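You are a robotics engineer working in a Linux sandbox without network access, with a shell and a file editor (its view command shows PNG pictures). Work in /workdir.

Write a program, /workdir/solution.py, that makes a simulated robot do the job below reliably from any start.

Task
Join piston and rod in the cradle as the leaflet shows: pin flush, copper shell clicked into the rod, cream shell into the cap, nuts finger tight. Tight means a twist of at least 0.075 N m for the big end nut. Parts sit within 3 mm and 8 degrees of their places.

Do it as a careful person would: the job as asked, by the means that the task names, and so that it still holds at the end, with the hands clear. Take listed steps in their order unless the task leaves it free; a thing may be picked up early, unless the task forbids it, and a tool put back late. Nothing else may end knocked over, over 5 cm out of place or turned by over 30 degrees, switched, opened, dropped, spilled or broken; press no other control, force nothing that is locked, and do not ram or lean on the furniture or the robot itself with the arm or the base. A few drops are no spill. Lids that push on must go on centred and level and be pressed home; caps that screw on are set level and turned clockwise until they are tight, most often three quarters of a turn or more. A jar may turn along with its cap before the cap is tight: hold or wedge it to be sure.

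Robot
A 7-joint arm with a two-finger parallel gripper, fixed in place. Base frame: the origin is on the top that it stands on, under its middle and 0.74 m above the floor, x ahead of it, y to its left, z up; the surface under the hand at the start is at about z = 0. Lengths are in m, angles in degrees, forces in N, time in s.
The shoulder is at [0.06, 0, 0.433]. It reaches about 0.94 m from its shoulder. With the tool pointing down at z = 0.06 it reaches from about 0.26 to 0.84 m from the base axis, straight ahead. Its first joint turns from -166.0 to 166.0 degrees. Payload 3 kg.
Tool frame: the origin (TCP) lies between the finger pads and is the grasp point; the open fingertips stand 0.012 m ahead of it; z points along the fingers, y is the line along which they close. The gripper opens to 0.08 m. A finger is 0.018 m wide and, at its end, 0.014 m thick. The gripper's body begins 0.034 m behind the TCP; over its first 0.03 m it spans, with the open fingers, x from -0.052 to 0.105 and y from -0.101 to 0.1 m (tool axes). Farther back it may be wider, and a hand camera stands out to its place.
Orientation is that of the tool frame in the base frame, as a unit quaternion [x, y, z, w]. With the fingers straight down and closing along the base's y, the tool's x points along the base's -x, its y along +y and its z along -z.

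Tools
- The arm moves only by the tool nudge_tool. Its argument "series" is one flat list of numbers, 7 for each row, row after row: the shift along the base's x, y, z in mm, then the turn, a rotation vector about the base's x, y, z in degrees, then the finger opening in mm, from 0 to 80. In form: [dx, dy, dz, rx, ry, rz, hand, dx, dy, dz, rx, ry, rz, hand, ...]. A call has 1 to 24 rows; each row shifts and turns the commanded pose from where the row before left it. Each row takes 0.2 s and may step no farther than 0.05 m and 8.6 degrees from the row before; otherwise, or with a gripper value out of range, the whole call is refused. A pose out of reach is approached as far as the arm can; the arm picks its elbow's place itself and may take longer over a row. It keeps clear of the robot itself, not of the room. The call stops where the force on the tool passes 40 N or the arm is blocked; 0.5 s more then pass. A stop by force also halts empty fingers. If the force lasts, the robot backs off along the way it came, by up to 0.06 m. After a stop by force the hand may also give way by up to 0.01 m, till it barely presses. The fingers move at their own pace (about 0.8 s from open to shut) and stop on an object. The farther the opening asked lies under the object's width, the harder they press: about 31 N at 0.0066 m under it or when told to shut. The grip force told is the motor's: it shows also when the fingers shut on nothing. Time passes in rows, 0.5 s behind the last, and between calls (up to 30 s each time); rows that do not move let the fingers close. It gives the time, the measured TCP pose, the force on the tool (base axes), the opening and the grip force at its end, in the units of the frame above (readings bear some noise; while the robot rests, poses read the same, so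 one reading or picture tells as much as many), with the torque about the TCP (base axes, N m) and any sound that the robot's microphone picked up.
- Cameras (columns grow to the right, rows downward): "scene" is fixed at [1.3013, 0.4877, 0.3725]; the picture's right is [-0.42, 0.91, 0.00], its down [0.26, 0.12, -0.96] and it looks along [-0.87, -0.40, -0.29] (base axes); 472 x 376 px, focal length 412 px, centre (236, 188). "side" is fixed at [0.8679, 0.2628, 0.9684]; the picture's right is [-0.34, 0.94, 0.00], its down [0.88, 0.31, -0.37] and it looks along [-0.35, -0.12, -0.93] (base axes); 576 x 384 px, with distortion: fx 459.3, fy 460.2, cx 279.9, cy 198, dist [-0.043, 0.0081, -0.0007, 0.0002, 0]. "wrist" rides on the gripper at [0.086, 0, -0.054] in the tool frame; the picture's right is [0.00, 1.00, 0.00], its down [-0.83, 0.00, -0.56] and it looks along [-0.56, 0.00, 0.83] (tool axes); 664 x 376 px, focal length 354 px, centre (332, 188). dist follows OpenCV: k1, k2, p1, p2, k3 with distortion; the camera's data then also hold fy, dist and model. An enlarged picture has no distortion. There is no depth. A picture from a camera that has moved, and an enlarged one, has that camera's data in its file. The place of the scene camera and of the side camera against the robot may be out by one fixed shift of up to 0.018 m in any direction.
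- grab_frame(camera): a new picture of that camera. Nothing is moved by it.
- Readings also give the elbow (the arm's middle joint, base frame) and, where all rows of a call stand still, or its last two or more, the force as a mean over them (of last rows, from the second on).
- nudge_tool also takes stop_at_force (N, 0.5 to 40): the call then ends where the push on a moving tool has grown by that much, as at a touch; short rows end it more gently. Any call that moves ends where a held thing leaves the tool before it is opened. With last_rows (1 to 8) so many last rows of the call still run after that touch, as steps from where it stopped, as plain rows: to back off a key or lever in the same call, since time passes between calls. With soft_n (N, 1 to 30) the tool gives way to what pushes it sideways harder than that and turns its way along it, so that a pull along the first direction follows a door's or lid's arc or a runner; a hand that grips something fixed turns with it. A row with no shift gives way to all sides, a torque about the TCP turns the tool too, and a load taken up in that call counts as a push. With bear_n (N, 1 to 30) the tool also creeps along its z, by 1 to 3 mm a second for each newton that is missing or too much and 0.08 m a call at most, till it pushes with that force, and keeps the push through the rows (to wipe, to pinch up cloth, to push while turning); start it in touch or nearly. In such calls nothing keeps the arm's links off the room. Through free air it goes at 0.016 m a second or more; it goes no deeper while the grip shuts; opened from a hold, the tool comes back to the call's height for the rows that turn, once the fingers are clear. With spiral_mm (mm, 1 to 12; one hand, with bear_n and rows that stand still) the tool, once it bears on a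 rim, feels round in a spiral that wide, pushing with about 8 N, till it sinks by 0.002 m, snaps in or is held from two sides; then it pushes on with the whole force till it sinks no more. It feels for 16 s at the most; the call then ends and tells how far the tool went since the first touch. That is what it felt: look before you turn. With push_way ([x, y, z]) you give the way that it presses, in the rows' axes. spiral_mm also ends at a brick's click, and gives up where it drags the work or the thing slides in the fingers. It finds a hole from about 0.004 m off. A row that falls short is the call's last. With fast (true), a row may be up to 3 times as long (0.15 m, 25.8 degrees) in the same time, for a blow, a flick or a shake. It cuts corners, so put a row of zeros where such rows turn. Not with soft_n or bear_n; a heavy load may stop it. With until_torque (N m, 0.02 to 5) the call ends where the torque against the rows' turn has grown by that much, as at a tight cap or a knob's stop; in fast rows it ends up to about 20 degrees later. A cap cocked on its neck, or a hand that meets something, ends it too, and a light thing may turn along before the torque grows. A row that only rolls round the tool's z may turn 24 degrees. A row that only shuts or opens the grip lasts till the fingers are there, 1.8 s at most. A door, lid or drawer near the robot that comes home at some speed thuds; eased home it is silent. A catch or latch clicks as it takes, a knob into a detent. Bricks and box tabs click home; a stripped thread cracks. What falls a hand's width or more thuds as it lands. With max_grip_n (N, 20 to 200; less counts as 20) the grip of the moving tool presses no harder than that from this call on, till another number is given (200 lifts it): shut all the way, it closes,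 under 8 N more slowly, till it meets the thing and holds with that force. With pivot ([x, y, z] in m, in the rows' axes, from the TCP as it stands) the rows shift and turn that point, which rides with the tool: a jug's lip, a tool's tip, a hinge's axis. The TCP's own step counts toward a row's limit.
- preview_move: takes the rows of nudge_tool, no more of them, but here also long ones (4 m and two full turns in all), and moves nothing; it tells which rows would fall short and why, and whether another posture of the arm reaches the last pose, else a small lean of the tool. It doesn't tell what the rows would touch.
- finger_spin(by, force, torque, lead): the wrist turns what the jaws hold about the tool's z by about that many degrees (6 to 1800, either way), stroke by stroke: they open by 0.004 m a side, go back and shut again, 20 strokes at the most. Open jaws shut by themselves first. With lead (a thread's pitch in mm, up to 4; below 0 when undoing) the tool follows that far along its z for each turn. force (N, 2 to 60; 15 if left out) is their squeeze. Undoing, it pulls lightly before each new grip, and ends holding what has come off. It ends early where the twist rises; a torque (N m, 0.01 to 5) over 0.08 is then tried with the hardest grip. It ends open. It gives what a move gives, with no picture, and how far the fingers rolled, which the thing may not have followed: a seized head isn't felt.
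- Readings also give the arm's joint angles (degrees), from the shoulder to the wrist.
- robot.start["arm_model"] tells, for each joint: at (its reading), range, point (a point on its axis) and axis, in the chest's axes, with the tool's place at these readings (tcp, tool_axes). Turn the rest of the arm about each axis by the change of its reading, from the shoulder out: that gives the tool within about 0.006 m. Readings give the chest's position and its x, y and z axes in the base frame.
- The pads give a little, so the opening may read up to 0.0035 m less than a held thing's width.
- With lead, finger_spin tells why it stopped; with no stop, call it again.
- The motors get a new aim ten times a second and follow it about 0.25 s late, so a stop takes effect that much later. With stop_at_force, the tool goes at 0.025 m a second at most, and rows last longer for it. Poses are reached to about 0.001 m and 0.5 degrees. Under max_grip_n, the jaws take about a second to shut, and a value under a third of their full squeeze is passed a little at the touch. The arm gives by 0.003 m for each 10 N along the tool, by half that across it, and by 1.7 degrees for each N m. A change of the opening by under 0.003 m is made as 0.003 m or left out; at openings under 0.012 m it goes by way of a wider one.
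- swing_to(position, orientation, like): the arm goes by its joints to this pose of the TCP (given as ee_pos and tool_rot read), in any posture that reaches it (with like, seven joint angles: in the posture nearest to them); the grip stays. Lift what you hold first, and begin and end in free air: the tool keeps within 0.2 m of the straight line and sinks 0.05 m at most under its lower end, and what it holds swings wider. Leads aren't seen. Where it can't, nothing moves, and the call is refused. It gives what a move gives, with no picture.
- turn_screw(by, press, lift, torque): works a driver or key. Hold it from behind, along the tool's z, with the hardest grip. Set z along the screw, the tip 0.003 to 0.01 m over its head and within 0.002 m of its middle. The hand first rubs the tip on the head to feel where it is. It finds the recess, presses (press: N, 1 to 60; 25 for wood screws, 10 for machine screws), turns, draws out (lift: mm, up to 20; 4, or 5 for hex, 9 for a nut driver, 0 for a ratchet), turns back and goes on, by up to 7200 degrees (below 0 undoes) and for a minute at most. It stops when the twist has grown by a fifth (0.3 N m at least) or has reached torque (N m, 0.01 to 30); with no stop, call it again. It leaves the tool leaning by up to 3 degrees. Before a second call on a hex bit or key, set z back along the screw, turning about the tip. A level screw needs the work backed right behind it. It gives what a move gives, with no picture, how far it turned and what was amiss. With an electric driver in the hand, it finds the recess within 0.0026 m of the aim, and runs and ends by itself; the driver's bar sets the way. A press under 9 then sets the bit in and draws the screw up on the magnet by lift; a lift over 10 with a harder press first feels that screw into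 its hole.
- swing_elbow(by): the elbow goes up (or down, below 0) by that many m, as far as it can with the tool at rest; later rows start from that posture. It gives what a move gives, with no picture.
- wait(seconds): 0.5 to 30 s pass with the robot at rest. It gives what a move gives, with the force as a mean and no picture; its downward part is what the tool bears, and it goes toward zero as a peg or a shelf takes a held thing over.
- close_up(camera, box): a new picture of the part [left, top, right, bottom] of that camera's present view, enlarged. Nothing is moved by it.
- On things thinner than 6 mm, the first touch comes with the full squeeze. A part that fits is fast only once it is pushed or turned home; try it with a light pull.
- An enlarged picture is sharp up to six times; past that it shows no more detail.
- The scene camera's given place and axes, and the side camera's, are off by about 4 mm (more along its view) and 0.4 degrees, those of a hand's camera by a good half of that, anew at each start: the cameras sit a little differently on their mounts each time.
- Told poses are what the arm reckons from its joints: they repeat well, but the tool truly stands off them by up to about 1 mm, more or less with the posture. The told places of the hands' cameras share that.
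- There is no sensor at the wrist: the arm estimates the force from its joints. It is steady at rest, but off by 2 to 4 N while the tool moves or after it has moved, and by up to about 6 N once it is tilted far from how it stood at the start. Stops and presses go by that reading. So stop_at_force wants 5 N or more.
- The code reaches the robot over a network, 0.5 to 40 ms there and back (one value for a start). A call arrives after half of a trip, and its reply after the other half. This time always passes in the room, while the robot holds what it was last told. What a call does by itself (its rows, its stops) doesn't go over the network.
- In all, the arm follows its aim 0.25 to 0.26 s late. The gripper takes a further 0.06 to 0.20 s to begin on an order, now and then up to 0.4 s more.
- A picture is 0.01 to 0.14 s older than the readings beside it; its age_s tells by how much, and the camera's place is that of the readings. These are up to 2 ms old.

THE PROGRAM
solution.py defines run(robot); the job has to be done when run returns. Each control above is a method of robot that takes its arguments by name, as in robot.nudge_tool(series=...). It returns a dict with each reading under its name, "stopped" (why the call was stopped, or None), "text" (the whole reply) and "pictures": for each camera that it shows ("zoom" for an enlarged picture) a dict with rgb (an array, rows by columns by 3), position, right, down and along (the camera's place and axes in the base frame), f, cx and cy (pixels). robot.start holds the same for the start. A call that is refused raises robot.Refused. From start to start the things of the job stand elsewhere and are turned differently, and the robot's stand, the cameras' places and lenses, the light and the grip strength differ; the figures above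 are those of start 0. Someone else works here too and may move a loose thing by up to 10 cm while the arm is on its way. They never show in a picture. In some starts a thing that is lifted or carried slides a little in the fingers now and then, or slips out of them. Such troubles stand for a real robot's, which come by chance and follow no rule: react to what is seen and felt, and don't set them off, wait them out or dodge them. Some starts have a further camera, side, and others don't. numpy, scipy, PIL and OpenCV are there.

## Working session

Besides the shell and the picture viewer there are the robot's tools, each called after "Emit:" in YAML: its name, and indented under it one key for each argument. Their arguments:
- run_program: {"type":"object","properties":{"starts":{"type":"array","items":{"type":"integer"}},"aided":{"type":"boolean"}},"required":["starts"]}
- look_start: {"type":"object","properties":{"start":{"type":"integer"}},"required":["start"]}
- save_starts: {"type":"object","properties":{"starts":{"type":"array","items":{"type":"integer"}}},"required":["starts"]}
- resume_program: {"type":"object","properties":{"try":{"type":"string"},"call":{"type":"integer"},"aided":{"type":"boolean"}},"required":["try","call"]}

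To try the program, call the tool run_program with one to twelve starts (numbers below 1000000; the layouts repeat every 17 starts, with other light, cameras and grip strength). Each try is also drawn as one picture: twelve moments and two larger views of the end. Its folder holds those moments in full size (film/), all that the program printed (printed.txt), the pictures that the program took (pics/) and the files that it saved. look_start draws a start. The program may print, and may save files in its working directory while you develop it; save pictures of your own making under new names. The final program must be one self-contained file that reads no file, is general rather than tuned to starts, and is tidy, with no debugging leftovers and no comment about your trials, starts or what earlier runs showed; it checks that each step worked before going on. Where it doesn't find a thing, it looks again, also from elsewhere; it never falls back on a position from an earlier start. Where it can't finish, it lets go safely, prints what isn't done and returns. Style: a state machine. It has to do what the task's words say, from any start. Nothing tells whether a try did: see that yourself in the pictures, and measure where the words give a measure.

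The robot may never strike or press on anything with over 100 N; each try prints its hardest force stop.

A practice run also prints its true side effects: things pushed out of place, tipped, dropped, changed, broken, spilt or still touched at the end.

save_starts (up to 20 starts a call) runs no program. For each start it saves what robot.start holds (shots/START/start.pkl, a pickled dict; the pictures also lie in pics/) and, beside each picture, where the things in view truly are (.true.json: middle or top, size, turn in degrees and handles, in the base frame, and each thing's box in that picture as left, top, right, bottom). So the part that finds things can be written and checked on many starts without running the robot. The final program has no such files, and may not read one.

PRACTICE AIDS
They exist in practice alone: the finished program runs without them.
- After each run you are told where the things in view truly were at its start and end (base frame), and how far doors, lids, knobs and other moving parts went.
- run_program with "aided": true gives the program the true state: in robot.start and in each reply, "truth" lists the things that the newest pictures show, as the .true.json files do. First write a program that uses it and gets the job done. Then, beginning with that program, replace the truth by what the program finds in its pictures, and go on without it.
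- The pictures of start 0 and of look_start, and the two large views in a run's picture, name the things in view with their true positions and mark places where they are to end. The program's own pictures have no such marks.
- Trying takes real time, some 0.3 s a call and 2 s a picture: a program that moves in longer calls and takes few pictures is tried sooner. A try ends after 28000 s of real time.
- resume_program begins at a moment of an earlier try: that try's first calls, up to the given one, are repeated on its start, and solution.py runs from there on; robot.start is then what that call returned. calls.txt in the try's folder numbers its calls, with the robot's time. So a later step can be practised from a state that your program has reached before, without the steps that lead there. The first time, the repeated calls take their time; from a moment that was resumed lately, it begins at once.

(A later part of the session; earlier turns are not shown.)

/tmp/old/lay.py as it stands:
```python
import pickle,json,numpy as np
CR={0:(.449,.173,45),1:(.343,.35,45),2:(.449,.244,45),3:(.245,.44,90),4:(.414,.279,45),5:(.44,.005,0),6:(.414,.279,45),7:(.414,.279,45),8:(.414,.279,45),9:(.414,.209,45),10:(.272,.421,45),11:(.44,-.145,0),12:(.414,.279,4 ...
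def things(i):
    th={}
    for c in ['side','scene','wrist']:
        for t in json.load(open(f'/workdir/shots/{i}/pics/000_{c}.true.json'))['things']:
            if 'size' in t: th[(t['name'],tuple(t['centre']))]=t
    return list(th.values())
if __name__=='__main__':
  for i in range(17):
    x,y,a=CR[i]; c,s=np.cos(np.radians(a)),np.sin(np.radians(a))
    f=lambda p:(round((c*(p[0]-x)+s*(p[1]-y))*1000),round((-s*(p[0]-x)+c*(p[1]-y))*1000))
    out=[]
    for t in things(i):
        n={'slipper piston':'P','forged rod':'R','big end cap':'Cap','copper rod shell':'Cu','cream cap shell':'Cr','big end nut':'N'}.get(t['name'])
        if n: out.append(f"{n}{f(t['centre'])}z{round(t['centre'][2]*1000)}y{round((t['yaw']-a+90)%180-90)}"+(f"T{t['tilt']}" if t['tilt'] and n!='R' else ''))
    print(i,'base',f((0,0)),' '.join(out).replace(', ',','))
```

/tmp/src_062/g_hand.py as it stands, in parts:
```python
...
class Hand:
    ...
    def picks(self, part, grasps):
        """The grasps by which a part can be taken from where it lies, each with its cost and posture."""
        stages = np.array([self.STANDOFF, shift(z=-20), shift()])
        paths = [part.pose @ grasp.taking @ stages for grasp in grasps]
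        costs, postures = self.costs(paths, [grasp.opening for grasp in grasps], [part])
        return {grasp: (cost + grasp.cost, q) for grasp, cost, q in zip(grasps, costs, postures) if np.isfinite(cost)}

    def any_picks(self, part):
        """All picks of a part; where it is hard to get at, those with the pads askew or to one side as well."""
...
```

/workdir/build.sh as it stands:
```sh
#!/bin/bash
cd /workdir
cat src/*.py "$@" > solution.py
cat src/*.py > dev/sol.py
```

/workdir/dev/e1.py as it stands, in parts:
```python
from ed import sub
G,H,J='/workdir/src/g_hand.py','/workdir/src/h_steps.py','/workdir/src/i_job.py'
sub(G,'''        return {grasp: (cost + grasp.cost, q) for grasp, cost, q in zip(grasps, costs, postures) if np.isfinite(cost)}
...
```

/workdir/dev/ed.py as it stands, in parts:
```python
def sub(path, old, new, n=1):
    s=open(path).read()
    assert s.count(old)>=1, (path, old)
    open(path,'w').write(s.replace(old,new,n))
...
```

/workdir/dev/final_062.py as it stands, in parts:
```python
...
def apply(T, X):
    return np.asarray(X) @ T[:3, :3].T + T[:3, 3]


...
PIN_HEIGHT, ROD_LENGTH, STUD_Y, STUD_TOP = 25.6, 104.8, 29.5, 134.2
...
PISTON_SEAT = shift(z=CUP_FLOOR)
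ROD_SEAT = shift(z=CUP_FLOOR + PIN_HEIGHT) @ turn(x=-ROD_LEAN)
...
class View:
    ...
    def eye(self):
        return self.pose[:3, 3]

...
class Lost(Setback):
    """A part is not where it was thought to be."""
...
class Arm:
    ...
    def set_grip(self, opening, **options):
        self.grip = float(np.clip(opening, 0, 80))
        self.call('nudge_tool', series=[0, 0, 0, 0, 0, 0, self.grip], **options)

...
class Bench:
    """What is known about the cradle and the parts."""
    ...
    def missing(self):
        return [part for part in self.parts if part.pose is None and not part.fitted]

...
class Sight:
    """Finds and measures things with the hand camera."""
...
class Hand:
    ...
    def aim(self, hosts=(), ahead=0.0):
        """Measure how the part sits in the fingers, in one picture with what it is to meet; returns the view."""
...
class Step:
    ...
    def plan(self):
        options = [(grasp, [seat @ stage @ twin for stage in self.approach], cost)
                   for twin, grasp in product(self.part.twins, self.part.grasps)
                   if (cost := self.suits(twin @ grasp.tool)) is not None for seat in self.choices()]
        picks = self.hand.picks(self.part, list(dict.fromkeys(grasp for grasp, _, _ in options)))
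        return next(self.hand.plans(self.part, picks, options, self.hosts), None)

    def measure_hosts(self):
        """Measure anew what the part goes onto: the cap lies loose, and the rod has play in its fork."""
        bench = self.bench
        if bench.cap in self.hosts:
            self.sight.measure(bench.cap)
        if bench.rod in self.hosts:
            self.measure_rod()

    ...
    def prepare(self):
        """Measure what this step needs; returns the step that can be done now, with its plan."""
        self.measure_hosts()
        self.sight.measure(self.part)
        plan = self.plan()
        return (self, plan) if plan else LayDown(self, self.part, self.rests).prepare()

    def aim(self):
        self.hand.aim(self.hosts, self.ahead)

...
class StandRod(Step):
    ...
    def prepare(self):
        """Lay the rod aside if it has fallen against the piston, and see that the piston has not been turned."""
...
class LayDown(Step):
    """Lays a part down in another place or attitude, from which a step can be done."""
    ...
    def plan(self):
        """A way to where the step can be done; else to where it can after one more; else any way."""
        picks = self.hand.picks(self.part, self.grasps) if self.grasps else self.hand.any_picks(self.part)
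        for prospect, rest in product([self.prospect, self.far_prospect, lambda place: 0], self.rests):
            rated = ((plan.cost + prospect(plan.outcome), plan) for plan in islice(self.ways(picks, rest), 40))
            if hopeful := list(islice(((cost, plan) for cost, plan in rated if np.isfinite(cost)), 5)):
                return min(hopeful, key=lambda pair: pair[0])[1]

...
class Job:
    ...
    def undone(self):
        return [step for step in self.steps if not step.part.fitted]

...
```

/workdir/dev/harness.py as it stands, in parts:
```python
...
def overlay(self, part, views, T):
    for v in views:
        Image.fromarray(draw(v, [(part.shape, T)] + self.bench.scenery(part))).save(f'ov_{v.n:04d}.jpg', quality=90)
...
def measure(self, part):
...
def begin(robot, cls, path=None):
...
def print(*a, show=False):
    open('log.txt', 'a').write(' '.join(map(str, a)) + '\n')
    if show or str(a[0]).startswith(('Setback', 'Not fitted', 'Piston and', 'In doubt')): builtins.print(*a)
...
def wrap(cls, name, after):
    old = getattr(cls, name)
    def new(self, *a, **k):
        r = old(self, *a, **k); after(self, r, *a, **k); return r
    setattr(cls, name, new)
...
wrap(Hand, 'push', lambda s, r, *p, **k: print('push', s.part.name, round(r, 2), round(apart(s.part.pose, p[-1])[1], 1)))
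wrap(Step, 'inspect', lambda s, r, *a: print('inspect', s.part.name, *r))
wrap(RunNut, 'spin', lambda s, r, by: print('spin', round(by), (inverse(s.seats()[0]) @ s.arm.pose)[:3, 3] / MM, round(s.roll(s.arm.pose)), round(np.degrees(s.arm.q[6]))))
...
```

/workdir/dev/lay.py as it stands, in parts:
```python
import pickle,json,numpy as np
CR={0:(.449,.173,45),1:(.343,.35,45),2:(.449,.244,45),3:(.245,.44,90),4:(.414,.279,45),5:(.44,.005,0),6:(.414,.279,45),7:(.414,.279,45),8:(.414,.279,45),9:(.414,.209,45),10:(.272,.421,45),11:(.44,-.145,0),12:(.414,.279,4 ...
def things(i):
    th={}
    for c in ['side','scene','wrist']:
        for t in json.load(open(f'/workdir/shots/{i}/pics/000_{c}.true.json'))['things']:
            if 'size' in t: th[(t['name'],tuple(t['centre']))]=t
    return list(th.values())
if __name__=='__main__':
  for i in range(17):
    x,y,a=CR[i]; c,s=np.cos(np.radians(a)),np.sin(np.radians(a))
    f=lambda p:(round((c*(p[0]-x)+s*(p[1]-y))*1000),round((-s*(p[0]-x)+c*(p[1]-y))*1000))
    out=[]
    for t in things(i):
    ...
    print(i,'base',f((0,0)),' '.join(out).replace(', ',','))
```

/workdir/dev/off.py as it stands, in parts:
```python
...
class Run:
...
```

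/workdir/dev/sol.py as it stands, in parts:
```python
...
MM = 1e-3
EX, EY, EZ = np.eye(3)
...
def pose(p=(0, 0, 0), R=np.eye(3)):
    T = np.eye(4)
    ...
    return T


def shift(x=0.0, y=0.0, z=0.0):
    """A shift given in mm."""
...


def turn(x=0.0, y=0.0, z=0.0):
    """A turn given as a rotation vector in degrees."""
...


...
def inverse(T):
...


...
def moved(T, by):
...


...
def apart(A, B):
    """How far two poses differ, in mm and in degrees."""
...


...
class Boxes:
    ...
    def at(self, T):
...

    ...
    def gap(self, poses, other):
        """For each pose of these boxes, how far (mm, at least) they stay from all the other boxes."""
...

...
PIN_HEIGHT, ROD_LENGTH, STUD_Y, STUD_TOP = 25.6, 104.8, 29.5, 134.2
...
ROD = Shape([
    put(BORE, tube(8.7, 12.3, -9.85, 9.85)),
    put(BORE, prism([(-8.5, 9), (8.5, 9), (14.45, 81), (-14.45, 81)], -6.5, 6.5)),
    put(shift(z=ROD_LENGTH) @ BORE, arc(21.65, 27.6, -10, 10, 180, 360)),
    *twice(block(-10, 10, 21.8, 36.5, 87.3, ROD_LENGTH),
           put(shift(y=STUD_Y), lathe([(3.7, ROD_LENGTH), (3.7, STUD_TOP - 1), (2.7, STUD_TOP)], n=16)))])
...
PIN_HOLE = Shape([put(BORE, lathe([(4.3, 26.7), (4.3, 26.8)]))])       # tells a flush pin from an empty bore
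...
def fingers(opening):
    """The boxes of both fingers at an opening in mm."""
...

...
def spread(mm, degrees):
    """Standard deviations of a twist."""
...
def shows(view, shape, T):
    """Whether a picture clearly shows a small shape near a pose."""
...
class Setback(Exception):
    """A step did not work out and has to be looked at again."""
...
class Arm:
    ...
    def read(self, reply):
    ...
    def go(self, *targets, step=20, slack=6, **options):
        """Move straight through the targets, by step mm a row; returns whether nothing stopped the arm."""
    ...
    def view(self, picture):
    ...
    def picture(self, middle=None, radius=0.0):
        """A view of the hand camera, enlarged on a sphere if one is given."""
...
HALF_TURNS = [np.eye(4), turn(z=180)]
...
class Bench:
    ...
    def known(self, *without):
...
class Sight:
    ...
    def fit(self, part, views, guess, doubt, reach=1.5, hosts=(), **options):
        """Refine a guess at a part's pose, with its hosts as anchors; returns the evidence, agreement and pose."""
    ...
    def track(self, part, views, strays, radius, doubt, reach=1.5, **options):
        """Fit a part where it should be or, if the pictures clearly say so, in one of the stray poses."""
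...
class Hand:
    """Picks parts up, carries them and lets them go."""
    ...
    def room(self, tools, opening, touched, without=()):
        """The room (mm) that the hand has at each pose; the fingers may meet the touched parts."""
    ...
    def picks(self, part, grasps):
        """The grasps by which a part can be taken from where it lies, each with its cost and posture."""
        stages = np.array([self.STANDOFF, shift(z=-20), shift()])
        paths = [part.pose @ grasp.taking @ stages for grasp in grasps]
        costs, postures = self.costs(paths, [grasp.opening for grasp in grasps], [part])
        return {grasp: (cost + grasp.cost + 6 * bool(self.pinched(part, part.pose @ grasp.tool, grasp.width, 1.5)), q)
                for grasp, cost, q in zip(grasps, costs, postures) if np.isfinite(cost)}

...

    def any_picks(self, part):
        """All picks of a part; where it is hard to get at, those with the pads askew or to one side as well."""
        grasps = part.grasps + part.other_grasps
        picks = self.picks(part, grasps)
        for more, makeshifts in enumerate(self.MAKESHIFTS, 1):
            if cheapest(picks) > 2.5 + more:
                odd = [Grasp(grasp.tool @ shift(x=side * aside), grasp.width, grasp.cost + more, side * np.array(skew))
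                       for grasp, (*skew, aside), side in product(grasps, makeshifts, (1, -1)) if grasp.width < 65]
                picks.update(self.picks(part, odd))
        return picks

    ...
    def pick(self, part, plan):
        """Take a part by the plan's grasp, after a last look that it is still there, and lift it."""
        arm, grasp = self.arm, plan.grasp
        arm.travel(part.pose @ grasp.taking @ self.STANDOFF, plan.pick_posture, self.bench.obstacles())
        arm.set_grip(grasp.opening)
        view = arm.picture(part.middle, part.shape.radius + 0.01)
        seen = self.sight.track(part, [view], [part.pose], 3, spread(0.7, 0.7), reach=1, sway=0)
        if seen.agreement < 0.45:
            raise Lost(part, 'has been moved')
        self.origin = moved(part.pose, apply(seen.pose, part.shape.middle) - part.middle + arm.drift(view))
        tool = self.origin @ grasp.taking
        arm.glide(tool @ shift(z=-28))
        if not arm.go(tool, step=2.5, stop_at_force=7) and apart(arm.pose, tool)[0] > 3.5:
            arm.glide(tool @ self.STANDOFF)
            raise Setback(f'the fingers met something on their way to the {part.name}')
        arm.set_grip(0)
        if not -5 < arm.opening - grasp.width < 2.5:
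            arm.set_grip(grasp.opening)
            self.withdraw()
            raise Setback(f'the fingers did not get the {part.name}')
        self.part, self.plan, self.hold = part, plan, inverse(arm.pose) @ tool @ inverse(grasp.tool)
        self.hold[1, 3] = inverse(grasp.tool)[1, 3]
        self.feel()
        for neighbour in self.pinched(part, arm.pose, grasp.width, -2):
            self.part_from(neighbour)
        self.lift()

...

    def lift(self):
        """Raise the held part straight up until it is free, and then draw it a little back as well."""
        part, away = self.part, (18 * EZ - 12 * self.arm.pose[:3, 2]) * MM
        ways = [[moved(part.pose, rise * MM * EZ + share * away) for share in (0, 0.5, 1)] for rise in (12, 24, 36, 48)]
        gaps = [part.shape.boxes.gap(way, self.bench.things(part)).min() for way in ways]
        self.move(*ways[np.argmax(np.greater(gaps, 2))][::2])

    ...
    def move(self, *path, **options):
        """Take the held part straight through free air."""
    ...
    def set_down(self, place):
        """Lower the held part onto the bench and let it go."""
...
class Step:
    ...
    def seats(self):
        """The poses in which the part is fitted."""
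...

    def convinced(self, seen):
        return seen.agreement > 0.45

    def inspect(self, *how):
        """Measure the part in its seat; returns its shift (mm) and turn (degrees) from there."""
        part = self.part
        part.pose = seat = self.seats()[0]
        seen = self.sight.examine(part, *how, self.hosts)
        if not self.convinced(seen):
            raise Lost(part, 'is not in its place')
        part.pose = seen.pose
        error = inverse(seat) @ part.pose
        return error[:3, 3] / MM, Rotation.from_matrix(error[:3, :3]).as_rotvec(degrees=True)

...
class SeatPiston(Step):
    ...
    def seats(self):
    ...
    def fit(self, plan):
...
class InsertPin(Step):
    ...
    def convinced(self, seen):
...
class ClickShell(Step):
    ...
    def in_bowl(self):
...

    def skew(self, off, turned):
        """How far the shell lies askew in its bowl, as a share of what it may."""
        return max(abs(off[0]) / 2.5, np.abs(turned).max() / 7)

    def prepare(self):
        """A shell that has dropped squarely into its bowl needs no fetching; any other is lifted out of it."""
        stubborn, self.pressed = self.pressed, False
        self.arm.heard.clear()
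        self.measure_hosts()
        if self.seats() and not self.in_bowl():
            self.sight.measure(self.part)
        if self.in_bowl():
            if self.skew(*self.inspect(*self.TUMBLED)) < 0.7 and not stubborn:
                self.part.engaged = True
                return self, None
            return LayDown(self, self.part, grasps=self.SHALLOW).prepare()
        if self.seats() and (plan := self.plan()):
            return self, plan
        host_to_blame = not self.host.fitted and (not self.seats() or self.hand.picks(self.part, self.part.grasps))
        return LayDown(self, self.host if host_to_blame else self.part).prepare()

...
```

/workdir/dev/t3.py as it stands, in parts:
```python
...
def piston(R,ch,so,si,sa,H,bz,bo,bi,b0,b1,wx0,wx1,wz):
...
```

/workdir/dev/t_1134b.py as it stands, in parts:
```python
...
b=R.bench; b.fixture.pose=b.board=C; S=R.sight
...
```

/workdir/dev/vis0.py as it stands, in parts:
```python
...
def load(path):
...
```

```bash
cd /workdir/dev; cat > t_bowl.py <<'EOF'
from t_cal import *
import re,pickle
def rel(seat,T):
    e=inverse(seat)@T; return np.r_[e[:3,3]/MM, Rotation.from_matrix(e[:3,:3]).as_rotvec(degrees=True)]
cases=[('050_start1',514,516,'copper'),('050_start1',690,693,'cream'),('050_start12',830,832,'cream'),('050_start16',495,497,'copper'),('050_start4',670,673,'cream'),('050_start8',543,545,'copper'),('050_start8',804,808,'cream'),('052_start1021',941,943,'cream')]
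for name,a,c,which in cases[int(sys.argv[1])::2]:
    sts=sorted(int(f.split('_')[-1][:-4]) for f in glob.glob(f'/workdir/runs/{name}/state_*.pkl'))
    R=Run(name,min(s for s in sts if s>c)); R0=Run(name,max(s for s in sts if s<a)); b=R0.bench; S=R0.sight
    part,host,seatrel=(b.copper,b.rod,shift(z=ROD_LENGTH)) if which=='copper' else (b.cream,b.cap,turn(y=180))
    views=[R0.view(a),R0.view(c)]
    part.pose=None
    host.pose=S.fit(host,views,host.pose,spread(1.5,2),2).pose
    seat=host.pose@seatrel
    for how in (ClickShell.SIGHTING,ClickShell.TUMBLED):
        t=time.time(); part.pose=seat; _,doubt,strays=how
        f=S.track(part,views,seat@np.array(strays),2.5*doubt[:3].min()/MM+1,doubt,hosts=[host])
        print(name,which,f'{f.agreement:.2f}/{f.evidence:.0f}',rel(seat,f.pose),f'{time.time()-t:.1f}s')
    part.pose=f.pose
    n=min(k for k in R0.calls if k>c); v=R0.view(n,29.6)
    print('   host at',n,[round(S.fit(host,[v],moved(host.pose,EZ*z*MM),spread(.7,.7),1).evidence) for z in (0,6,-6)])
    H=Hand(None,b,S)
    print('   pinch',[round(float(fingers(13.6).gap(part.pose@g.tool,host.shape.boxes.at(host.pose))[0]),1) for g in ClickShell.SHALLOW[::2]])
EOF
(python3 t_bowl.py 0 > /tmp/o0 2>&1 & python3 t_bowl.py 1 > /tmp/o1 2>&1; wait); cat /tmp/o0 /tmp/o1
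cat >> t_1134b.py <<'EOF'
_,doubt,strays=ClickShell.TUMBLED; b.copper.pose=seat
g=S.track(b.copper,views,seat@np.array(strays),2.5*doubt[:3].min()/MM+1,doubt,hosts=[b.rod])
print('TUMBLED',g.agreement,g.evidence,*rel(seat,g.pose)); b.copper.pose=g.pose
H=Hand(None,b,S)
print('pinch',[round(float(fingers(13.6).gap(g.pose@k.tool,ROD.boxes.at(b.rod.pose))[0]),1) for k in ClickShell.SHALLOW[::2]])
print('room',H.room([g.pose@k.tool for k in ClickShell.SHALLOW],29.6,[b.copper]))
print('bad grasp',fingers(13.6).gap(tool,ROD.boxes.at(b.rod.pose)))
for n,o in ((291,19),(289,19),(319,29.6),(351,29.6)):
    v=R.view(n,o); b.copper.pose=None
    print('rod at',n,[round(S.fit(b.rod,[v],moved(b.rod.pose,EZ*z*MM),spread(.7,.7),1).evidence) for z in (0,6,-6)])
EOF
python3 t_1134b.py | tail -9
```

```text
050_start1 copper 0.93/501 [-2.4   0.21  1.16  0.03 -0.06 -1.25] 1.1s
050_start1 copper 0.94/504 [-2.41  0.2   1.17  0.03 -0.14 -1.37] 4.8s
   host at 520 [35, -27, -4]
   pinch [-6.1, -6.1, -6.0, -6.0, -5.9, -5.9, -5.8, -5.8, -5.8, -5.9, -5.9, -5.9, -5.9]
050_start12 cream 0.91/489 [-0.06 -0.11  1.22 -0.3  -0.18  2.21] 1.8s
050_start12 cream 0.91/487 [-0.07 -0.11  1.23 -0.29 -0.22  2.32] 5.1s
   host at 837 [69, 43, 6]
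   pinch [-4.0, -3.9, -3.9, -3.8, -3.8, -3.7, -3.6, -3.7, -3.8, -3.9, -4.0, -4.0, -4.1]
050_start4 cream 0.96/539 [  3.06  -0.04   1.77 -11.45   1.56   0.56] 1.2s
050_start4 cream 0.74/361 [ 2.73  0.2   2.74 -7.91  2.4   0.56] 4.6s
   host at 677 [80, 12, 40]
   pinch [-5.9, -5.9, -5.9, -5.9, -5.9, -5.9, -5.9, -5.9, -5.8, -5.8, -5.8, -5.8, -5.9]
050_start8 cream 0.92/476 [ 0.14 -0.14  1.22  0.08  0.31  1.06] 1.3s
050_start8 cream 0.92/475 [ 0.15 -0.13  1.23  0.1   0.34  1.1 ] 4.0s
   host at 813 [60, 47, 17]
   pinch [-3.7, -3.7, -3.6, -3.6, -3.5, -3.5, -3.5, -3.5, -3.5, -3.6, -3.6, -3.5, -3.7]
050_start1 cream 0.94/528 [-0.03 -0.04  1.25 -0.19 -0.02 -0.28] 1.3s
050_start1 cream 0.94/528 [-0.03 -0.04  1.26 -0.18 -0.02 -0.29] 5.0s
   host at 696 [60, 40, 4]
   pinch [-3.3, -3.3, -3.3, -3.3, -3.3, -3.3, -3.3, -3.3, -3.3, -3.3, -3.3, -3.3, -3.3]
050_start16 copper 0.97/558 [ 0.2   0.35  0.89  0.44 -0.01 -0.04] 1.8s
050_start16 copper 0.97/558 [ 0.2   0.35  0.9   0.44 -0.01 -0.05] 5.2s
   host at 501 [27, -9, -3]
   pinch [-3.4, -3.4, -3.4, -3.4, -3.4, -3.4, -3.4, -3.4, -3.4, -3.4, -3.4, -3.4, -3.4]
050_start8 copper 0.96/565 [-0.06  0.41  2.42  7.51  0.37 -0.21] 1.2s
050_start8 copper 0.96/565 [-0.06  0.42  2.41  7.54  0.41 -0.22] 4.9s
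   host at 549 [32, 7, -2]
   pinch [-3.4, -3.4, -3.4, -3.4, -3.4, -3.4, -3.4, -3.4, -3.4, -3.4, -3.4, -3.4, -3.4]
052_start1021 cream 0.90/483 [-3.12 -0.01 -0.15 -0.05 -0.18  0.1 ] 1.3s
052_start1021 cream 0.90/482 [-3.14 -0.02 -0.16 -0.06 -0.25  0.11] 4.0s
   host at 946 [85, -2, 19]
   pinch [-6.4, -6.4, -6.4, -6.4, -6.3, -6.3, -6.3, -6.4, -6.4, -6.4, -6.4, -6.4, -6.4]
wide 0.8165680473372781 315.40000000000003 [-3.49  1.05  1.97] [ 11.98 -12.98   2.06]
TUMBLED 0.9194244604316547 395.75000000000006 [-3.64  0.01  3.  ] [ 11.76 -13.09   1.84]
pinch [-5.8, -5.8, -5.9, -5.9, -5.9, -5.9, -5.9, -5.9, -5.9, -5.9, -6.0, -6.0, -6.0]
room [-17.74 -17.74 -16.59 -16.59 -12.43 -12.43  -6.54  -6.54  -1.16  -1.16   2.     2.    -2.99  -2.99  -8.58  -8.58 -14.62 -14.62 -17.25 -17.25 -17.94 -17.94 -17.36 -17.36 -15.51 -15.51]
bad grasp [-5.19]
rod at 291 [44, -9, 12]
rod at 289 [30, -20, -12]
rod at 319 [43, -10, -7]
rod at 351 [34, -13, 3]
```

```bash
cd /workdir/dev; cat > e2.py <<'EOF'
from ed import sub
G,H,J='/workdir/src/g_hand.py','/workdir/src/h_steps.py','/workdir/src/i_job.py'
s=open(G).read()
a=s.index("        return {grasp: (cost + grasp.cost + 6"); b=s.index("    def any_picks")
s=s[:a]+"        return {grasp: (cost + grasp.cost, q) for grasp, cost, q in zip(grasps, costs, postures) if np.isfinite(cost)}\n\n"+s[b:]
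a=s.index("        for neighbour in self.pinched"); b=s.index("    def lift(self)")
s=s[:a]+'''        for other in self.bench.known(part):
            if fingers(arm.opening).gap(arm.pose, other.shape.boxes.at(other.pose))[0] < 1:
                self.part_from(other)
        self.lift()

    def part_from(self, neighbour):
        """Raise the held part a little and look; if a neighbour comes along, lower both again and let go."""
        def fit(guess, doubt):
            return self.sight.fit(neighbour, [view], guess, spread(doubt, doubt), doubt, sway=0)

        part, before = self.part, self.part.pose
        view = self.arm.picture(part.middle, part.shape.radius + 0.02)
        place = fit(neighbour.pose, 2).pose
        self.move(moved(before, EZ * 6 * MM))
        view = self.arm.picture(part.middle, part.shape.radius + 0.02)
        if fit(part.pose @ inverse(before) @ place, 0.7).evidence > fit(place, 0.7).evidence:
            self.set_down(before)
            raise Setback(f'the fingers caught the {neighbour.name} with the {part.name}')

'''+s[b:]
open(G,'w').write(s)
sub(H,'''    def convinced(self, seen):
        return seen.agreement > 0.45

    def inspect(self, *how):''','''    def convinced(self, seen, least):
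        return seen.agreement > least

    def inspect(self, *how, least=0.45):''')
sub(H,'if not self.convinced(seen):','if not self.convinced(seen, least):')
sub(H,'''    def convinced(self, seen):
        return super().convinced(seen) and any(shows(view, PIN_HOLE, seen.pose @ end)
                                               for view, end in product(seen.views, HALF_TURNS))''','''    def convinced(self, seen, least):
        return seen.agreement > least and any(shows(view, PIN_HOLE, seen.pose @ end)
                                              for view, end in product(seen.views, HALF_TURNS))''')
sub(H,'''    def skew(self, off, turned):''','''    def inspect_bowl(self):
        """Measure a shell that has dropped into its bowl, where it may also lie tipped to one side."""
        with suppress(Lost):
            return self.inspect(*self.SIGHTING, least=0.8)
        return self.inspect(*self.TUMBLED)

    def skew(self, off, turned):''')
sub(H,'self.skew(*self.inspect(*self.TUMBLED))','self.skew(*self.inspect_bowl())')
EOF
python3 e2.py; cat ../src/*.py > sol.py; awk 'length>120' sol.py; diff -ru /tmp/src_062 ../src | grep '^[+-]' ; grep -n "Proxy\|def run\|def fetch\|drop" r_*.py | grep -i "drop" | head; ls -t *.py | head -20
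```

```text
--- /tmp/src_062/g_hand.py	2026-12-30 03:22:31.141209662 +0000
+++ ../src/g_hand.py	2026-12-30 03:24:11.165651965 +0000
+        for other in self.bench.known(part):
+            if fingers(arm.opening).gap(arm.pose, other.shape.boxes.at(other.pose))[0] < 1:
+                self.part_from(other)
+    def part_from(self, neighbour):
+        """Raise the held part a little and look; if a neighbour comes along, lower both again and let go."""
+        def fit(guess, doubt):
+            return self.sight.fit(neighbour, [view], guess, spread(doubt, doubt), doubt, sway=0)
+
+        part, before = self.part, self.part.pose
+        view = self.arm.picture(part.middle, part.shape.radius + 0.02)
+        place = fit(neighbour.pose, 2).pose
+        self.move(moved(before, EZ * 6 * MM))
+        view = self.arm.picture(part.middle, part.shape.radius + 0.02)
+        if fit(part.pose @ inverse(before) @ place, 0.7).evidence > fit(place, 0.7).evidence:
+            self.set_down(before)
+            raise Setback(f'the fingers caught the {neighbour.name} with the {part.name}')
+
--- /tmp/src_062/h_steps.py	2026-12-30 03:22:31.141370902 +0000
+++ ../src/h_steps.py	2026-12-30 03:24:11.166260536 +0000
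-    def convinced(self, seen):
-        return seen.agreement > 0.45
+    def convinced(self, seen, least):
+        return seen.agreement > least
-    def inspect(self, *how):
+    def inspect(self, *how, least=0.45):
-        if not self.convinced(seen):
+        if not self.convinced(seen, least):
-    def convinced(self, seen):
-        return super().convinced(seen) and any(shows(view, PIN_HOLE, seen.pose @ end)
-                                               for view, end in product(seen.views, HALF_TURNS))
+    def convinced(self, seen, least):
+        return seen.agreement > least and any(shows(view, PIN_HOLE, seen.pose @ end)
+                                              for view, end in product(seen.views, HALF_TURNS))
+    TUMBLED = (SIGHTING[0], spread(2, 5),
+               [shift(z=z) @ turn(x=a) @ turn(y=b, z=c)
+                for z, a, b, c in product((0, 2, 4), range(-60, 61, 4), range(-24, 25, 6), range(-12, 13, 6))])
+        self.pressed = False        # whether the shell has been pressed in this round
+    def in_bowl(self):
+        return any(np.linalg.norm(apply(seat, SHELL.middle) - self.part.middle) < 14 * MM for seat in self.seats())
+
+    def inspect_bowl(self):
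+        """Measure a shell that has dropped into its bowl, where it may also lie tipped to one side."""
+        with suppress(Lost):
+            return self.inspect(*self.SIGHTING, least=0.8)
+        return self.inspect(*self.TUMBLED)
+
+    def skew(self, off, turned):
+        """How far the shell lies askew in its bowl, as a share of what it may."""
+        return max(abs(off[0]) / 2.5, np.abs(turned).max() / 7)
+
+        """A shell that has dropped squarely into its bowl needs no fetching; any other is lifted out of it."""
+        stubborn, self.pressed = self.pressed, False
-        if any(np.linalg.norm(apply(seat, SHELL.middle) - self.part.middle) < 14 * MM for seat in self.seats()):
-            self.inspect(*self.SIGHTING)
-            return LayDown(self, self.part, grasps=self.SHALLOW).prepare()
-        if self.seats():
+        if self.seats() and not self.in_bowl():
-            if plan := self.plan():
-                return self, plan
+        if self.in_bowl():
+            if self.skew(*self.inspect_bowl()) < 0.7 and not stubborn:
+                self.part.engaged = True
+                return self, None
+            return LayDown(self, self.part, grasps=self.SHALLOW).prepare()
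+        if self.seats() and (plan := self.plan()):
+            return self, plan
-        arm = self.arm
+        arm, self.pressed = self.arm, True
-            self.require(abs(off[0]) < 2.5 and np.abs(turned).max() < 7, 'lies askew')
+            self.require(self.skew(off, turned) < 1, 'lies askew')
-    def __init__(self, step, part, rests=None, grasps=None):
+    def __init__(self, step, part, rests=None, grasps=()):
-        picks = self.hand.picks(self.part, self.grasps) if self.grasps else self.hand.any_picks(self.part)
+        picks = self.hand.picks(self.part, self.grasps) or self.hand.any_picks(self.part)
--- /tmp/src_062/i_job.py	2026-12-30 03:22:31.141276292 +0000
+++ ../src/i_job.py	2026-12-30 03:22:31.162135667 +0000
-        return self.fetch
+        return self.fetch if self.plan else self.check
r_askew.py:6:        task = self.task; key = ('drops', task.part.name)
r_behind.py:7:        task, b, hand = self.task, self.bench, self.hand; key = ('drops', task.part.name); part = task.part
r_behind.py:24:        print('dropping', part.name, (apply(inverse(b.board), part.middle) / MM).round(), 'call', self.arm.robot.n, show=True)
r_drop.py:6:    def fetch(self):
r_drop.py:7:        task = self.task; key = ('drops', task.part.name)
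r_drop.py:22:def run(robot):
sol.py
e2.py
t_1134b.py
t_bowl.py
e1.py
t_1134.py
final_062.py
final_060_candidate.py
t_1036.py
t_cal2.py
sol_059.py
t_cal.py
final_059.py
t_orient.py
t_post.py
final_056.py
t_shove.py
fake.py
r_probe.py
harness.py
```

Emit:
save_starts:
  starts: [1134]

```text
shots/1134: start.pkl, pics/000_scene.true.json, pics/000_wrist.true.json, pics/000_side.true.json
```

```bash
cd /workdir/dev; cat r_askew.py; sed -n 128,150p ../src/d_arm.py
```

```text
# practice: let the shells fall into their bowls, and the pin fall in front of the bore
MAX_SETBACKS = 24
class Askew(Dev):
    def fit(self):
        task = self.task; key = ('drops', task.part.name)
        if not isinstance(task, (ClickShell, InsertPin)) or self.rounds[key]: return super().fit()
        self.rounds[key] += 1
        rng = np.random.default_rng([int(self.bench.board[1, 3] * 1e4) % 1000, self.arm.robot.n])
        if isinstance(task, InsertPin):
            self.hand.move(self.plan.path[1]); task.let_go(); self.hand.withdraw()
            task.part.pose = self.plan.path[2]; task.push_home(6)
            print('pin let go for practice', show=True)
            return self.check
        self.hand.move(self.plan.path[1]); self.hand.aim(task.hosts, 0.012)
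        self.hand.move(self.plan.path[1] @ shift(y=rng.choice([-1, 1]) * rng.uniform(1, 3.5), z=-4))
        self.arm.set_grip(40); self.hand.part = None
        raise Lost(task.part, 'was let go for practice')
    def trace_fall(self):
        part = self.fall[0]; r = super().trace_fall()
        if part.pose is not None: print('perched', part.name, self.arm.robot.n, (apply(inverse(self.bench.cradle), part.middle) / MM).round(), part.pose[2, :3], show=True)
        return r
def run(robot):
    try: begin(robot, Askew).run()
    except Exception: print(traceback.format_exc(), show=True)
    def clear(self, q, obstacles, margins):
        return (self.gaps(q, obstacles) > margins).all(1) if len(q) else np.zeros(0, bool)


class Arm:
    """The robot's moves and pictures, in poses."""

    def __init__(self, robot):
        self.robot = robot
        self.kinematics = Kinematics(robot.start)
        self.lens = robot.start['pictures']['wrist']
        self.correction = np.eye(4)
        self.grip = 80.0
        self.heard = set()      # the sounds since this was last cleared
        self.read(robot.start)
        self.aim = self.pose

    def read(self, reply):
        self.reply = reply
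        self.pose = pose(reply['ee_pos'], Rotation.from_quat(reply['tool_rot']).as_matrix())
        self.q = np.radians(reply['joint angles'])
        self.opening = reply['opening'] / MM
        self.force = np.array(reply['force'])
```

```bash
cd /workdir/dev; cat > mk_state.py <<'EOF'
from off import *
corr,C=pickle.load(open('/tmp/c1134.pkl','rb'))
start=pickle.load(open('/workdir/shots/1134/start.pkl','rb'))
b=Bench(); b.fixture.pose=C
b.piston.pose=C@PISTON_SEAT; b.rod.pose=C@ROD_SEAT; b.pin.pose=b.piston.pose@shift(z=PIN_HEIGHT)
parts=[(p.pose,p.pose is not None) for p in b.parts]
pickle.dump(dict(start={k:v for k,v in start.items() if k!='truth'},corr=corr,aim=np.eye(4),grip=6,cradle=C,board=C,parts=parts,solids=[None]*8),open('/workdir/runs/062_start1134/state_327.pkl','wb'))
EOF
python3 mk_state.py
cat > r_bowl.py <<'EOF'

# practice: shells in their bowls, good and bad grasps
MAX_SETBACKS = 14
class Bowl(Dev):
    script = {'copper shell': ['deep', 'lift', 'tipped', 'normal', 'square'], 'cream shell': ['tipped', 'deep', 'lift', 'square']}
    def choose(self):
        step = self.undone()[0]
        if not isinstance(step, ClickShell): return None
        part, todo = step.part, self.script[step.part.name]
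        if not self.fall and not self.bench.missing() and not part.engaged and todo:
            self.rounds[step] = 0
            if todo[0] in ('deep', 'lift', 'normal'):
                what = todo.pop(0); step.measure_hosts()
                if not step.in_bowl(): self.sight.measure(part)
                print('experiment', what, part.name, 'in bowl', step.in_bowl(), self.arm.robot.n, show=True)
                if step.in_bowl() and what != 'normal':
                    print('   lies', *step.inspect_bowl(), show=True)
                    deep = [g for g in part.other_grasps if g.width < 20 and g.width > 19 and np.hypot(*apply(g.tool, [0, 0, .009])[1:]) > .0225]
                    self.task, self.plan = LayDown(step, part, grasps=deep if what == 'deep' else step.SHALLOW).prepare()
                    return self.fetch
        return super().choose()
    def fit(self):
        task = self.task; todo = self.script.get(task.part.name)
        if not isinstance(task, ClickShell) or not todo or todo[0] not in ('tipped', 'square'): return super().fit()
        what = todo.pop(0)
        self.hand.move(self.plan.path[1]); self.hand.aim(task.hosts, 0.012)
        self.hand.move(self.plan.path[1] @ (shift(x=-3.5, y=2, z=-8) @ turn(x=8, y=-13) if what == 'tipped' else shift(z=-10)))
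        self.arm.set_grip(45); self.hand.part = None
        raise Lost(task.part, 'was let go for practice, ' + what)
_sfit = Sight.fit
def sfit(self, part, views, guess, doubt, *a, **k):
    f = _sfit(self, part, views, guess, doubt, *a, **k)
    if sys._getframe(2).f_code.co_name == 'part_from':
        print('   neighbour', part.name, views[0].n, f'{f.agreement:.2f}/{f.evidence:.0f}', (guess - part.pose)[:3, 3] / MM, show=True); overlay(self, part, views, f.pose)
    return f
Sight.fit = sfit
wrap(ClickShell, 'inspect_bowl', lambda s, r: print('   bowl', s.part.name, *r, show=True))
wrap(ClickShell, 'finish', lambda s, r: print('   fitted', s.part.name, s.arm.robot.n, show=True))
def run(robot):
    try:
        job = begin(robot, Bowl, '062_start1134/state_327.pkl'); job.arm.aim = job.arm.pose; job.precautions = []
        job.bench.copper.pose = job.bench.rod.pose @ shift(z=ROD_LENGTH)
        job.run()
    except Exception: print(traceback.format_exc(), show=True)
EOF
cd ..; ./build.sh dev/harness.py dev/r_bowl.py; python3 -c "import solution"
```

```text
(no output)
```

Emit:
resume_program:
  try: "062_start1134"
  call: 327

```text
start 1134: the program ran to its end; ended at 793 s after 238 calls; force stops 0; side effects: none; picture: runs/064_start1134/film.png
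truly, at the start (base frame, m): slipper piston middle [0.303, 0.178, 0.036], turned -63.0 degrees; forged rod middle [0.344, 0.068, 0.022], turned -52.0 degrees; bright piston pin middle [0.569, 0.449, 0.02], turned -41.0 degrees; big end cap middle [0.501, 0.072, 0.015], turned -44.0 degrees; copper rod shell middle [0.486, 0.148, 0.023], turned -59.0 degrees; cream cap shell middle [0.599, 0.231, 0.023], turned 44.0 degrees; big end nut middle [0.738, 0.458, 0.007], turned 135.0 degrees; big end nut middle [0.615, 0.551, 0.007], turned 171.0 degrees; piston cradle middle [0.414, 0.279, 0.089], turned 45.0 degrees; piston leaflet middle [0.212, 0.501, 0.133], turned 53.0 degrees; piston job board middle [0.428, 0.265, 0.012], turned 45.0 degrees
truly, at the end (base frame, m): slipper piston middle [0.414, 0.28, 0.07], turned 45.0 degrees; forged rod middle [0.408, 0.285, 0.132], turned -134.0 degrees; bright piston pin middle [0.414, 0.28, 0.071], turned -45.0 degrees; big end cap middle [0.501, 0.072, 0.015], turned -44.0 degrees; copper rod shell middle [0.404, 0.293, 0.165], turned -134.0 degrees; cream cap shell middle [0.599, 0.231, 0.023], turned 44.0 degrees; big end nut middle [0.738, 0.458, 0.007], turned 135.0 degrees; big end nut middle [0.615, 0.551, 0.007], turned 171.0 degrees; piston cradle middle [0.414, 0.279, 0.089], turned 45.0 degrees; piston job board middle [0.428, 0.265, 0.012], turned 45.0 degrees; piston leaflet middle [0.212, 0.501, 0.133], turned 53.0 degrees
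experiment deep copper shell in bowl True 410
   bowl copper shell [-3.74  0.07  3.27] [ 11.71 -13.41   2.05]
   lies [-3.74  0.07  3.27] [ 11.71 -13.41   2.05]
Setback: the fingers did not get the copper shell.
experiment lift copper shell in bowl True 446
   bowl copper shell [-2.87  1.6  -0.  ] [ 24.51 -12.51   3.1 ]
   lies [-2.87  1.6  -0.  ] [ 24.51 -12.51   3.1 ]
   neighbour rod 466 0.57/36 [0. 0. 0.]
   neighbour rod 468 0.31/-7 [0.87 1.13 5.24]
   neighbour rod 468 0.48/21 [ 1.07  0.93 -0.36]
Setback: the copper shell was let go for practice, tipped.
experiment normal copper shell in bowl True 554
Traceback (most recent call last):
  File "solution.py", line 2611, in run
    job.run()
    ~~~~~~~^^
  File "solution.py", line 2283, in run
    state = state()
  File "solution.py", line 2589, in choose
    return super().choose()
           ~~~~~~~~~~~~~~^^
  File "solution.py", line 2500, in choose
    return super().choose()
           ~~~~~~~~~~~~~~^^
  File "solution.py", line 2319, in choose
    self.task, self.plan = step.prepare()
                           ~~~~~~~~~~~~^^
  File "solution.py", line 1974, in prepare
    if self.skew(*self.inspect_bowl()) < 0.7 and not stubborn:
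                  ~~~~~~~~~~~~~~~~~^^
  File "solution.py", line 2531, in new
    r = old(self, *a, **k); after(self, r, *a, **k); return r
  File "solution.py", line 1959, in inspect_bowl
    return self.inspect(*self.SIGHTING, least=0.8)
           ~~~~~~~~~~~~^^^^^^^^^^^^^^^^^^^^^^^^^^^
  File "solution.py", line 2531, in new
    r = old(self, *a, **k); after(self, r, *a, **k); return r
                            ~~~~~^^^^^^^^^^^^^^^^^^
TypeError: <lambda>() got an unexpected keyword argument 'least'
```

```bash
cd /workdir/dev; ls ../runs/064_start1134/state_*; sed -i "s/wrap(Step, 'inspect', lambda s, r, \*a:/wrap(Step, 'inspect', lambda s, r, *a, **k:/" harness.py
python3 - <<'EOF'
import pickle
a=pickle.load(open('/workdir/runs/062_start1134/state_327.pkl','rb')); b=pickle.load(open('/workdir/runs/064_start1134/state_410.pkl','rb'))
a['parts']=b['parts']; pickle.dump(a,open('/workdir/runs/062_start1134/state_327.pkl','wb'))
s=open('r_bowl.py').read()
s=s.replace("""                    self.task, self.plan = LayDown""","""                    if part is self.bench.copper:
                        seat = step.seats()[0]; want = seat @ pose(np.array([-2.59, -16.88, 1.58]) * MM, Rotation.from_rotvec([-124.57, 126.53, -29.14], degrees=True).as_matrix())
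                        deep = [min(part.other_grasps, key=lambda g: sum(apart(part.pose @ g.tool, want)))]
                        print('   deep', apart(part.pose @ deep[0].tool, want), show=True)
                    self.task, self.plan = LayDown""")
s=s.replace("{'copper shell': ['deep', 'lift', 'tipped', 'normal', 'square'], 'cream shell': ['tipped', 'deep', 'lift', 'square']}","{'copper shell': ['deep', 'lift', 'square'], 'cream shell': ['tipped', 'deep', 'lift', 'square']}")
open('r_bowl.py','w').write(s)
EOF
cd ..; ./build.sh dev/harness.py dev/r_bowl.py; python3 -c "import solution"; sed -n 1,12p runs/064_start1134/log.txt | cut -c1-200; grep -n -B8 "did not get" runs/064_start1134/log.txt | cut -c1-220
```

```text
../runs/064_start1134/state_349.pkl
../runs/064_start1134/state_493.pkl
../runs/064_start1134/state_536.pkl
../runs/064_start1134/state_554.pkl
  cradle fit 331 0.94/254 [1.02 0.1 ]
  cradle fit 331 0.76/154 [ 0.92 89.99]
  cradle fit 331 0.68/139 [  0.77 180.  ]
  cradle fit 331 0.65/132 [ 0.99 89.98]
  cradle 331 0.94 [413.71 279.42   0.96] 45.1
  cradle fit 332 0.08/-23 [244.92  87.  ]
  cradle fit 332 0.01/-24 [242.77 175.88]
  cradle fit 332 0.02/-28 [241.43  95.1 ]
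  cradle fit 332 0.00/-18 [251.55  12.13]
  cradle 332 0.08 [572.78 466.62   0.22] 132.1
  cradle fit 333 0.08/-18 [245.12  84.79]
  cradle fit 333 0.10/-9 [247.54 174.86]
37-experiment deep copper shell in bowl True 410
38-  track copper shell [413, 418] 0.54/116 moved [-0.29  0.82  5.74] [20.74  0.08  0.08] sway [-0.05  0.13 -0.18]
39-  track copper shell [420, 425] 0.81/270 moved [-1.3   2.27  3.79] [ 11.71 -13.41   2.05] sway [ 0.08 -0.21 -0.15]
40-inspect copper shell [-3.74  0.07  3.27] [ 11.71 -13.41   2.05]
41-   bowl copper shell [-3.74  0.07  3.27] [ 11.71 -13.41   2.05]
42-   lies [-3.74  0.07  3.27] [ 11.71 -13.41   2.05]
43-plan LayDown copper shell cost 6.9 w19.6 skew (0, 0, 0) tilt 17 > 15 [ 18.   6.  14. 153. -56.  10. -49.] [ 43.  50.  -0.  96.  -6.  48. -12.]
44-  track copper shell [429] 0.95/140 moved [-0.01  0.04 -0.14] [-0.31  0.22 -0.2 ] sway [ 0. -0.  0.]
45:Setback: the fingers did not get the copper shell.Traceback (most recent call last):
  File "<stdin>", line 2, in <module>
FileNotFoundError: [Errno 2] No such file or directory: '/workdir/runs/064_start1134/state_410.pkl'
```

Emit:
resume_program:
  try: "062_start1134"
  call: 327

```text
start 1134: the program ran to its end; ended at 1383 s after 637 calls; force stops 0; side effects: none; picture: runs/065_start1134/film.png
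truly, at the start (base frame, m): slipper piston middle [0.303, 0.178, 0.036], turned -63.0 degrees; forged rod middle [0.344, 0.068, 0.022], turned -52.0 degrees; bright piston pin middle [0.569, 0.449, 0.02], turned -41.0 degrees; big end cap middle [0.501, 0.072, 0.015], turned -44.0 degrees; copper rod shell middle [0.486, 0.148, 0.023], turned -59.0 degrees; cream cap shell middle [0.599, 0.231, 0.023], turned 44.0 degrees; big end nut middle [0.738, 0.458, 0.007], turned 135.0 degrees; big end nut middle [0.615, 0.551, 0.007], turned 171.0 degrees; piston cradle middle [0.414, 0.279, 0.089], turned 45.0 degrees; piston leaflet middle [0.212, 0.501, 0.133], turned 53.0 degrees; piston job board middle [0.428, 0.265, 0.012], turned 45.0 degrees
truly, at the end (base frame, m): slipper piston middle [0.413, 0.279, 0.07], turned 45.0 degrees; forged rod middle [0.408, 0.285, 0.132], turned -135.0 degrees; bright piston pin middle [0.413, 0.279, 0.071], turned -45.0 degrees; big end cap middle [0.501, 0.073, 0.015], turned -44.0 degrees; copper rod shell middle [0.405, 0.288, 0.164], turned 44.0 degrees; cream cap shell middle [0.501, 0.073, 0.019], turned -43.0 degrees; big end nut middle [0.738, 0.458, 0.007], turned 135.0 degrees; big end nut middle [0.615, 0.551, 0.007], turned 171.0 degrees; piston job board middle [0.428, 0.265, 0.012], turned 45.0 degrees; piston cradle middle [0.414, 0.279, 0.089], turned 45.0 degrees
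experiment deep copper shell in bowl True 411
   bowl copper shell [-3.55 -0.39  2.42] [ 11.34 -13.07   2.01]
   lies [-3.55 -0.39  2.42] [ 11.34 -13.07   2.01]
Setback: the fingers did not get the copper shell.
experiment lift copper shell in bowl True 447
   bowl copper shell [-2.93 -3.86  0.45] [ 21.22 -12.72   4.11]
   lies [-2.93 -3.86  0.45] [ 21.22 -12.72   4.11]
Setback: the copper shell has been moved.
   bowl copper shell [-3.4   0.13  2.88] [ 11.73 -11.93   1.81]
   neighbour rod 536 0.60/18 [0. 0. 0.]
   neighbour rod 538 0.42/5 [0.85 0.55 5.53]
   neighbour rod 538 0.74/31 [ 0.34  0.62 -0.3 ]
Setback: the copper shell was let go for practice, tipped.
experiment normal copper shell in bowl True 626
   bowl copper shell [-0.1   0.17  1.17] [0.14 0.11 0.01]
   fitted copper shell 671
Setback: the cream shell was let go for practice, tipped.
experiment deep cream shell in bowl True 727
   bowl cream shell [-0.05 -0.06  1.2 ] [ 0.02  0.02 -0.51]
   lies [-0.05 -0.06  1.2 ] [ 0.02  0.02 -0.51]
   neighbour cap 740 0.78/43 [0. 0. 0.]
   neighbour cap 742 0.74/37 [0.08 0.7  5.88]
   neighbour cap 742 0.19/-15 [-0.23  0.52  0.36]
Setback: the fingers caught the cap with the cream shell.
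experiment lift cream shell in bowl True 761
   bowl cream shell [-0.04 -0.01  1.2 ] [ 0.2   0.02 -0.02]
   lies [-0.04 -0.01  1.2 ] [ 0.2   0.02 -0.02]
   neighbour cap 774 0.74/33 [0. 0. 0.]
   neighbour cap 776 0.36/1 [0.89 0.67 5.44]
   neighbour cap 776 0.73/39 [ 0.29  0.57 -0.06]
Setback: the cream shell has slipped out of the fingers.
Setback: the cream shell was let go for practice, square.
   bowl cream shell [ 0.05 -0.29  1.17] [-0.17  0.04  1.49]
   fitted cream shell 964
```

```bash
cd /workdir; ./build.sh; cp solution.py dev/final_066.py; md5sum solution.py; awk 'length>120' solution.py | wc -l; python3 -m pyflakes solution.py 2>&1 | head; grep -n "print(" solution.py; cd dev; (timeout 100 python3 fake.py 3 2>&1 | tail -3)
```

```text
fd5a11b9e0cc78655401786302d796a1  solution.py
0
python3.13: No module named pyflakes
795:            print(f'Knock: {name} was stopped by the force limit at {reply["clock"]:.0f} s.')
2285:                print(f'Setback: {loss}.')
2290:                print(f'Setback: {setback}.')
2332:        print(f'Setback: the {missing[0].name} is nowhere to be seen.')
2371:                print(f'In doubt: {setback}.')
2397:        print(f'Not fitted: {undone}.' if undone else 'Piston and rod are joined.')
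           ~~~~~~~~~~~~~~^^^^^^^^^^^^^
TypeError: <lambda>() takes 2 positional arguments but 3 were given
```

```bash
cd /workdir/dev; grep -n "convinced" fake.py; sed -i 's/convinced *= *lambda s, *seen/convinced=lambda s,seen,least/; s/convinced *= *lambda self, *seen/convinced=lambda self,seen,least/' fake.py; grep -n "convinced" fake.py; (timeout 110 python3 fake.py 3 2>&1 | tail -6)
```

```text
37:InsertPin.convinced=lambda s,seen:True
37:InsertPin.convinced=lambda s,seen,least:True
3 OK 91s swings 392 | Sea:pis c3.0 | Sta:rod c4.5 | Ins:pin c4.3 | Lay:cop c4.4 | Cli:cop c2.5 | Lay:cap c4.9 | Cli:cre c1.1 | Lay:cap c7.8 | Fit:cap c2.3 | Lay:fir c3.3 | Run:fir c2.0 | Lay:sec c4.6 11s | Lay:sec c9.3 | Run:sec c2.1
```

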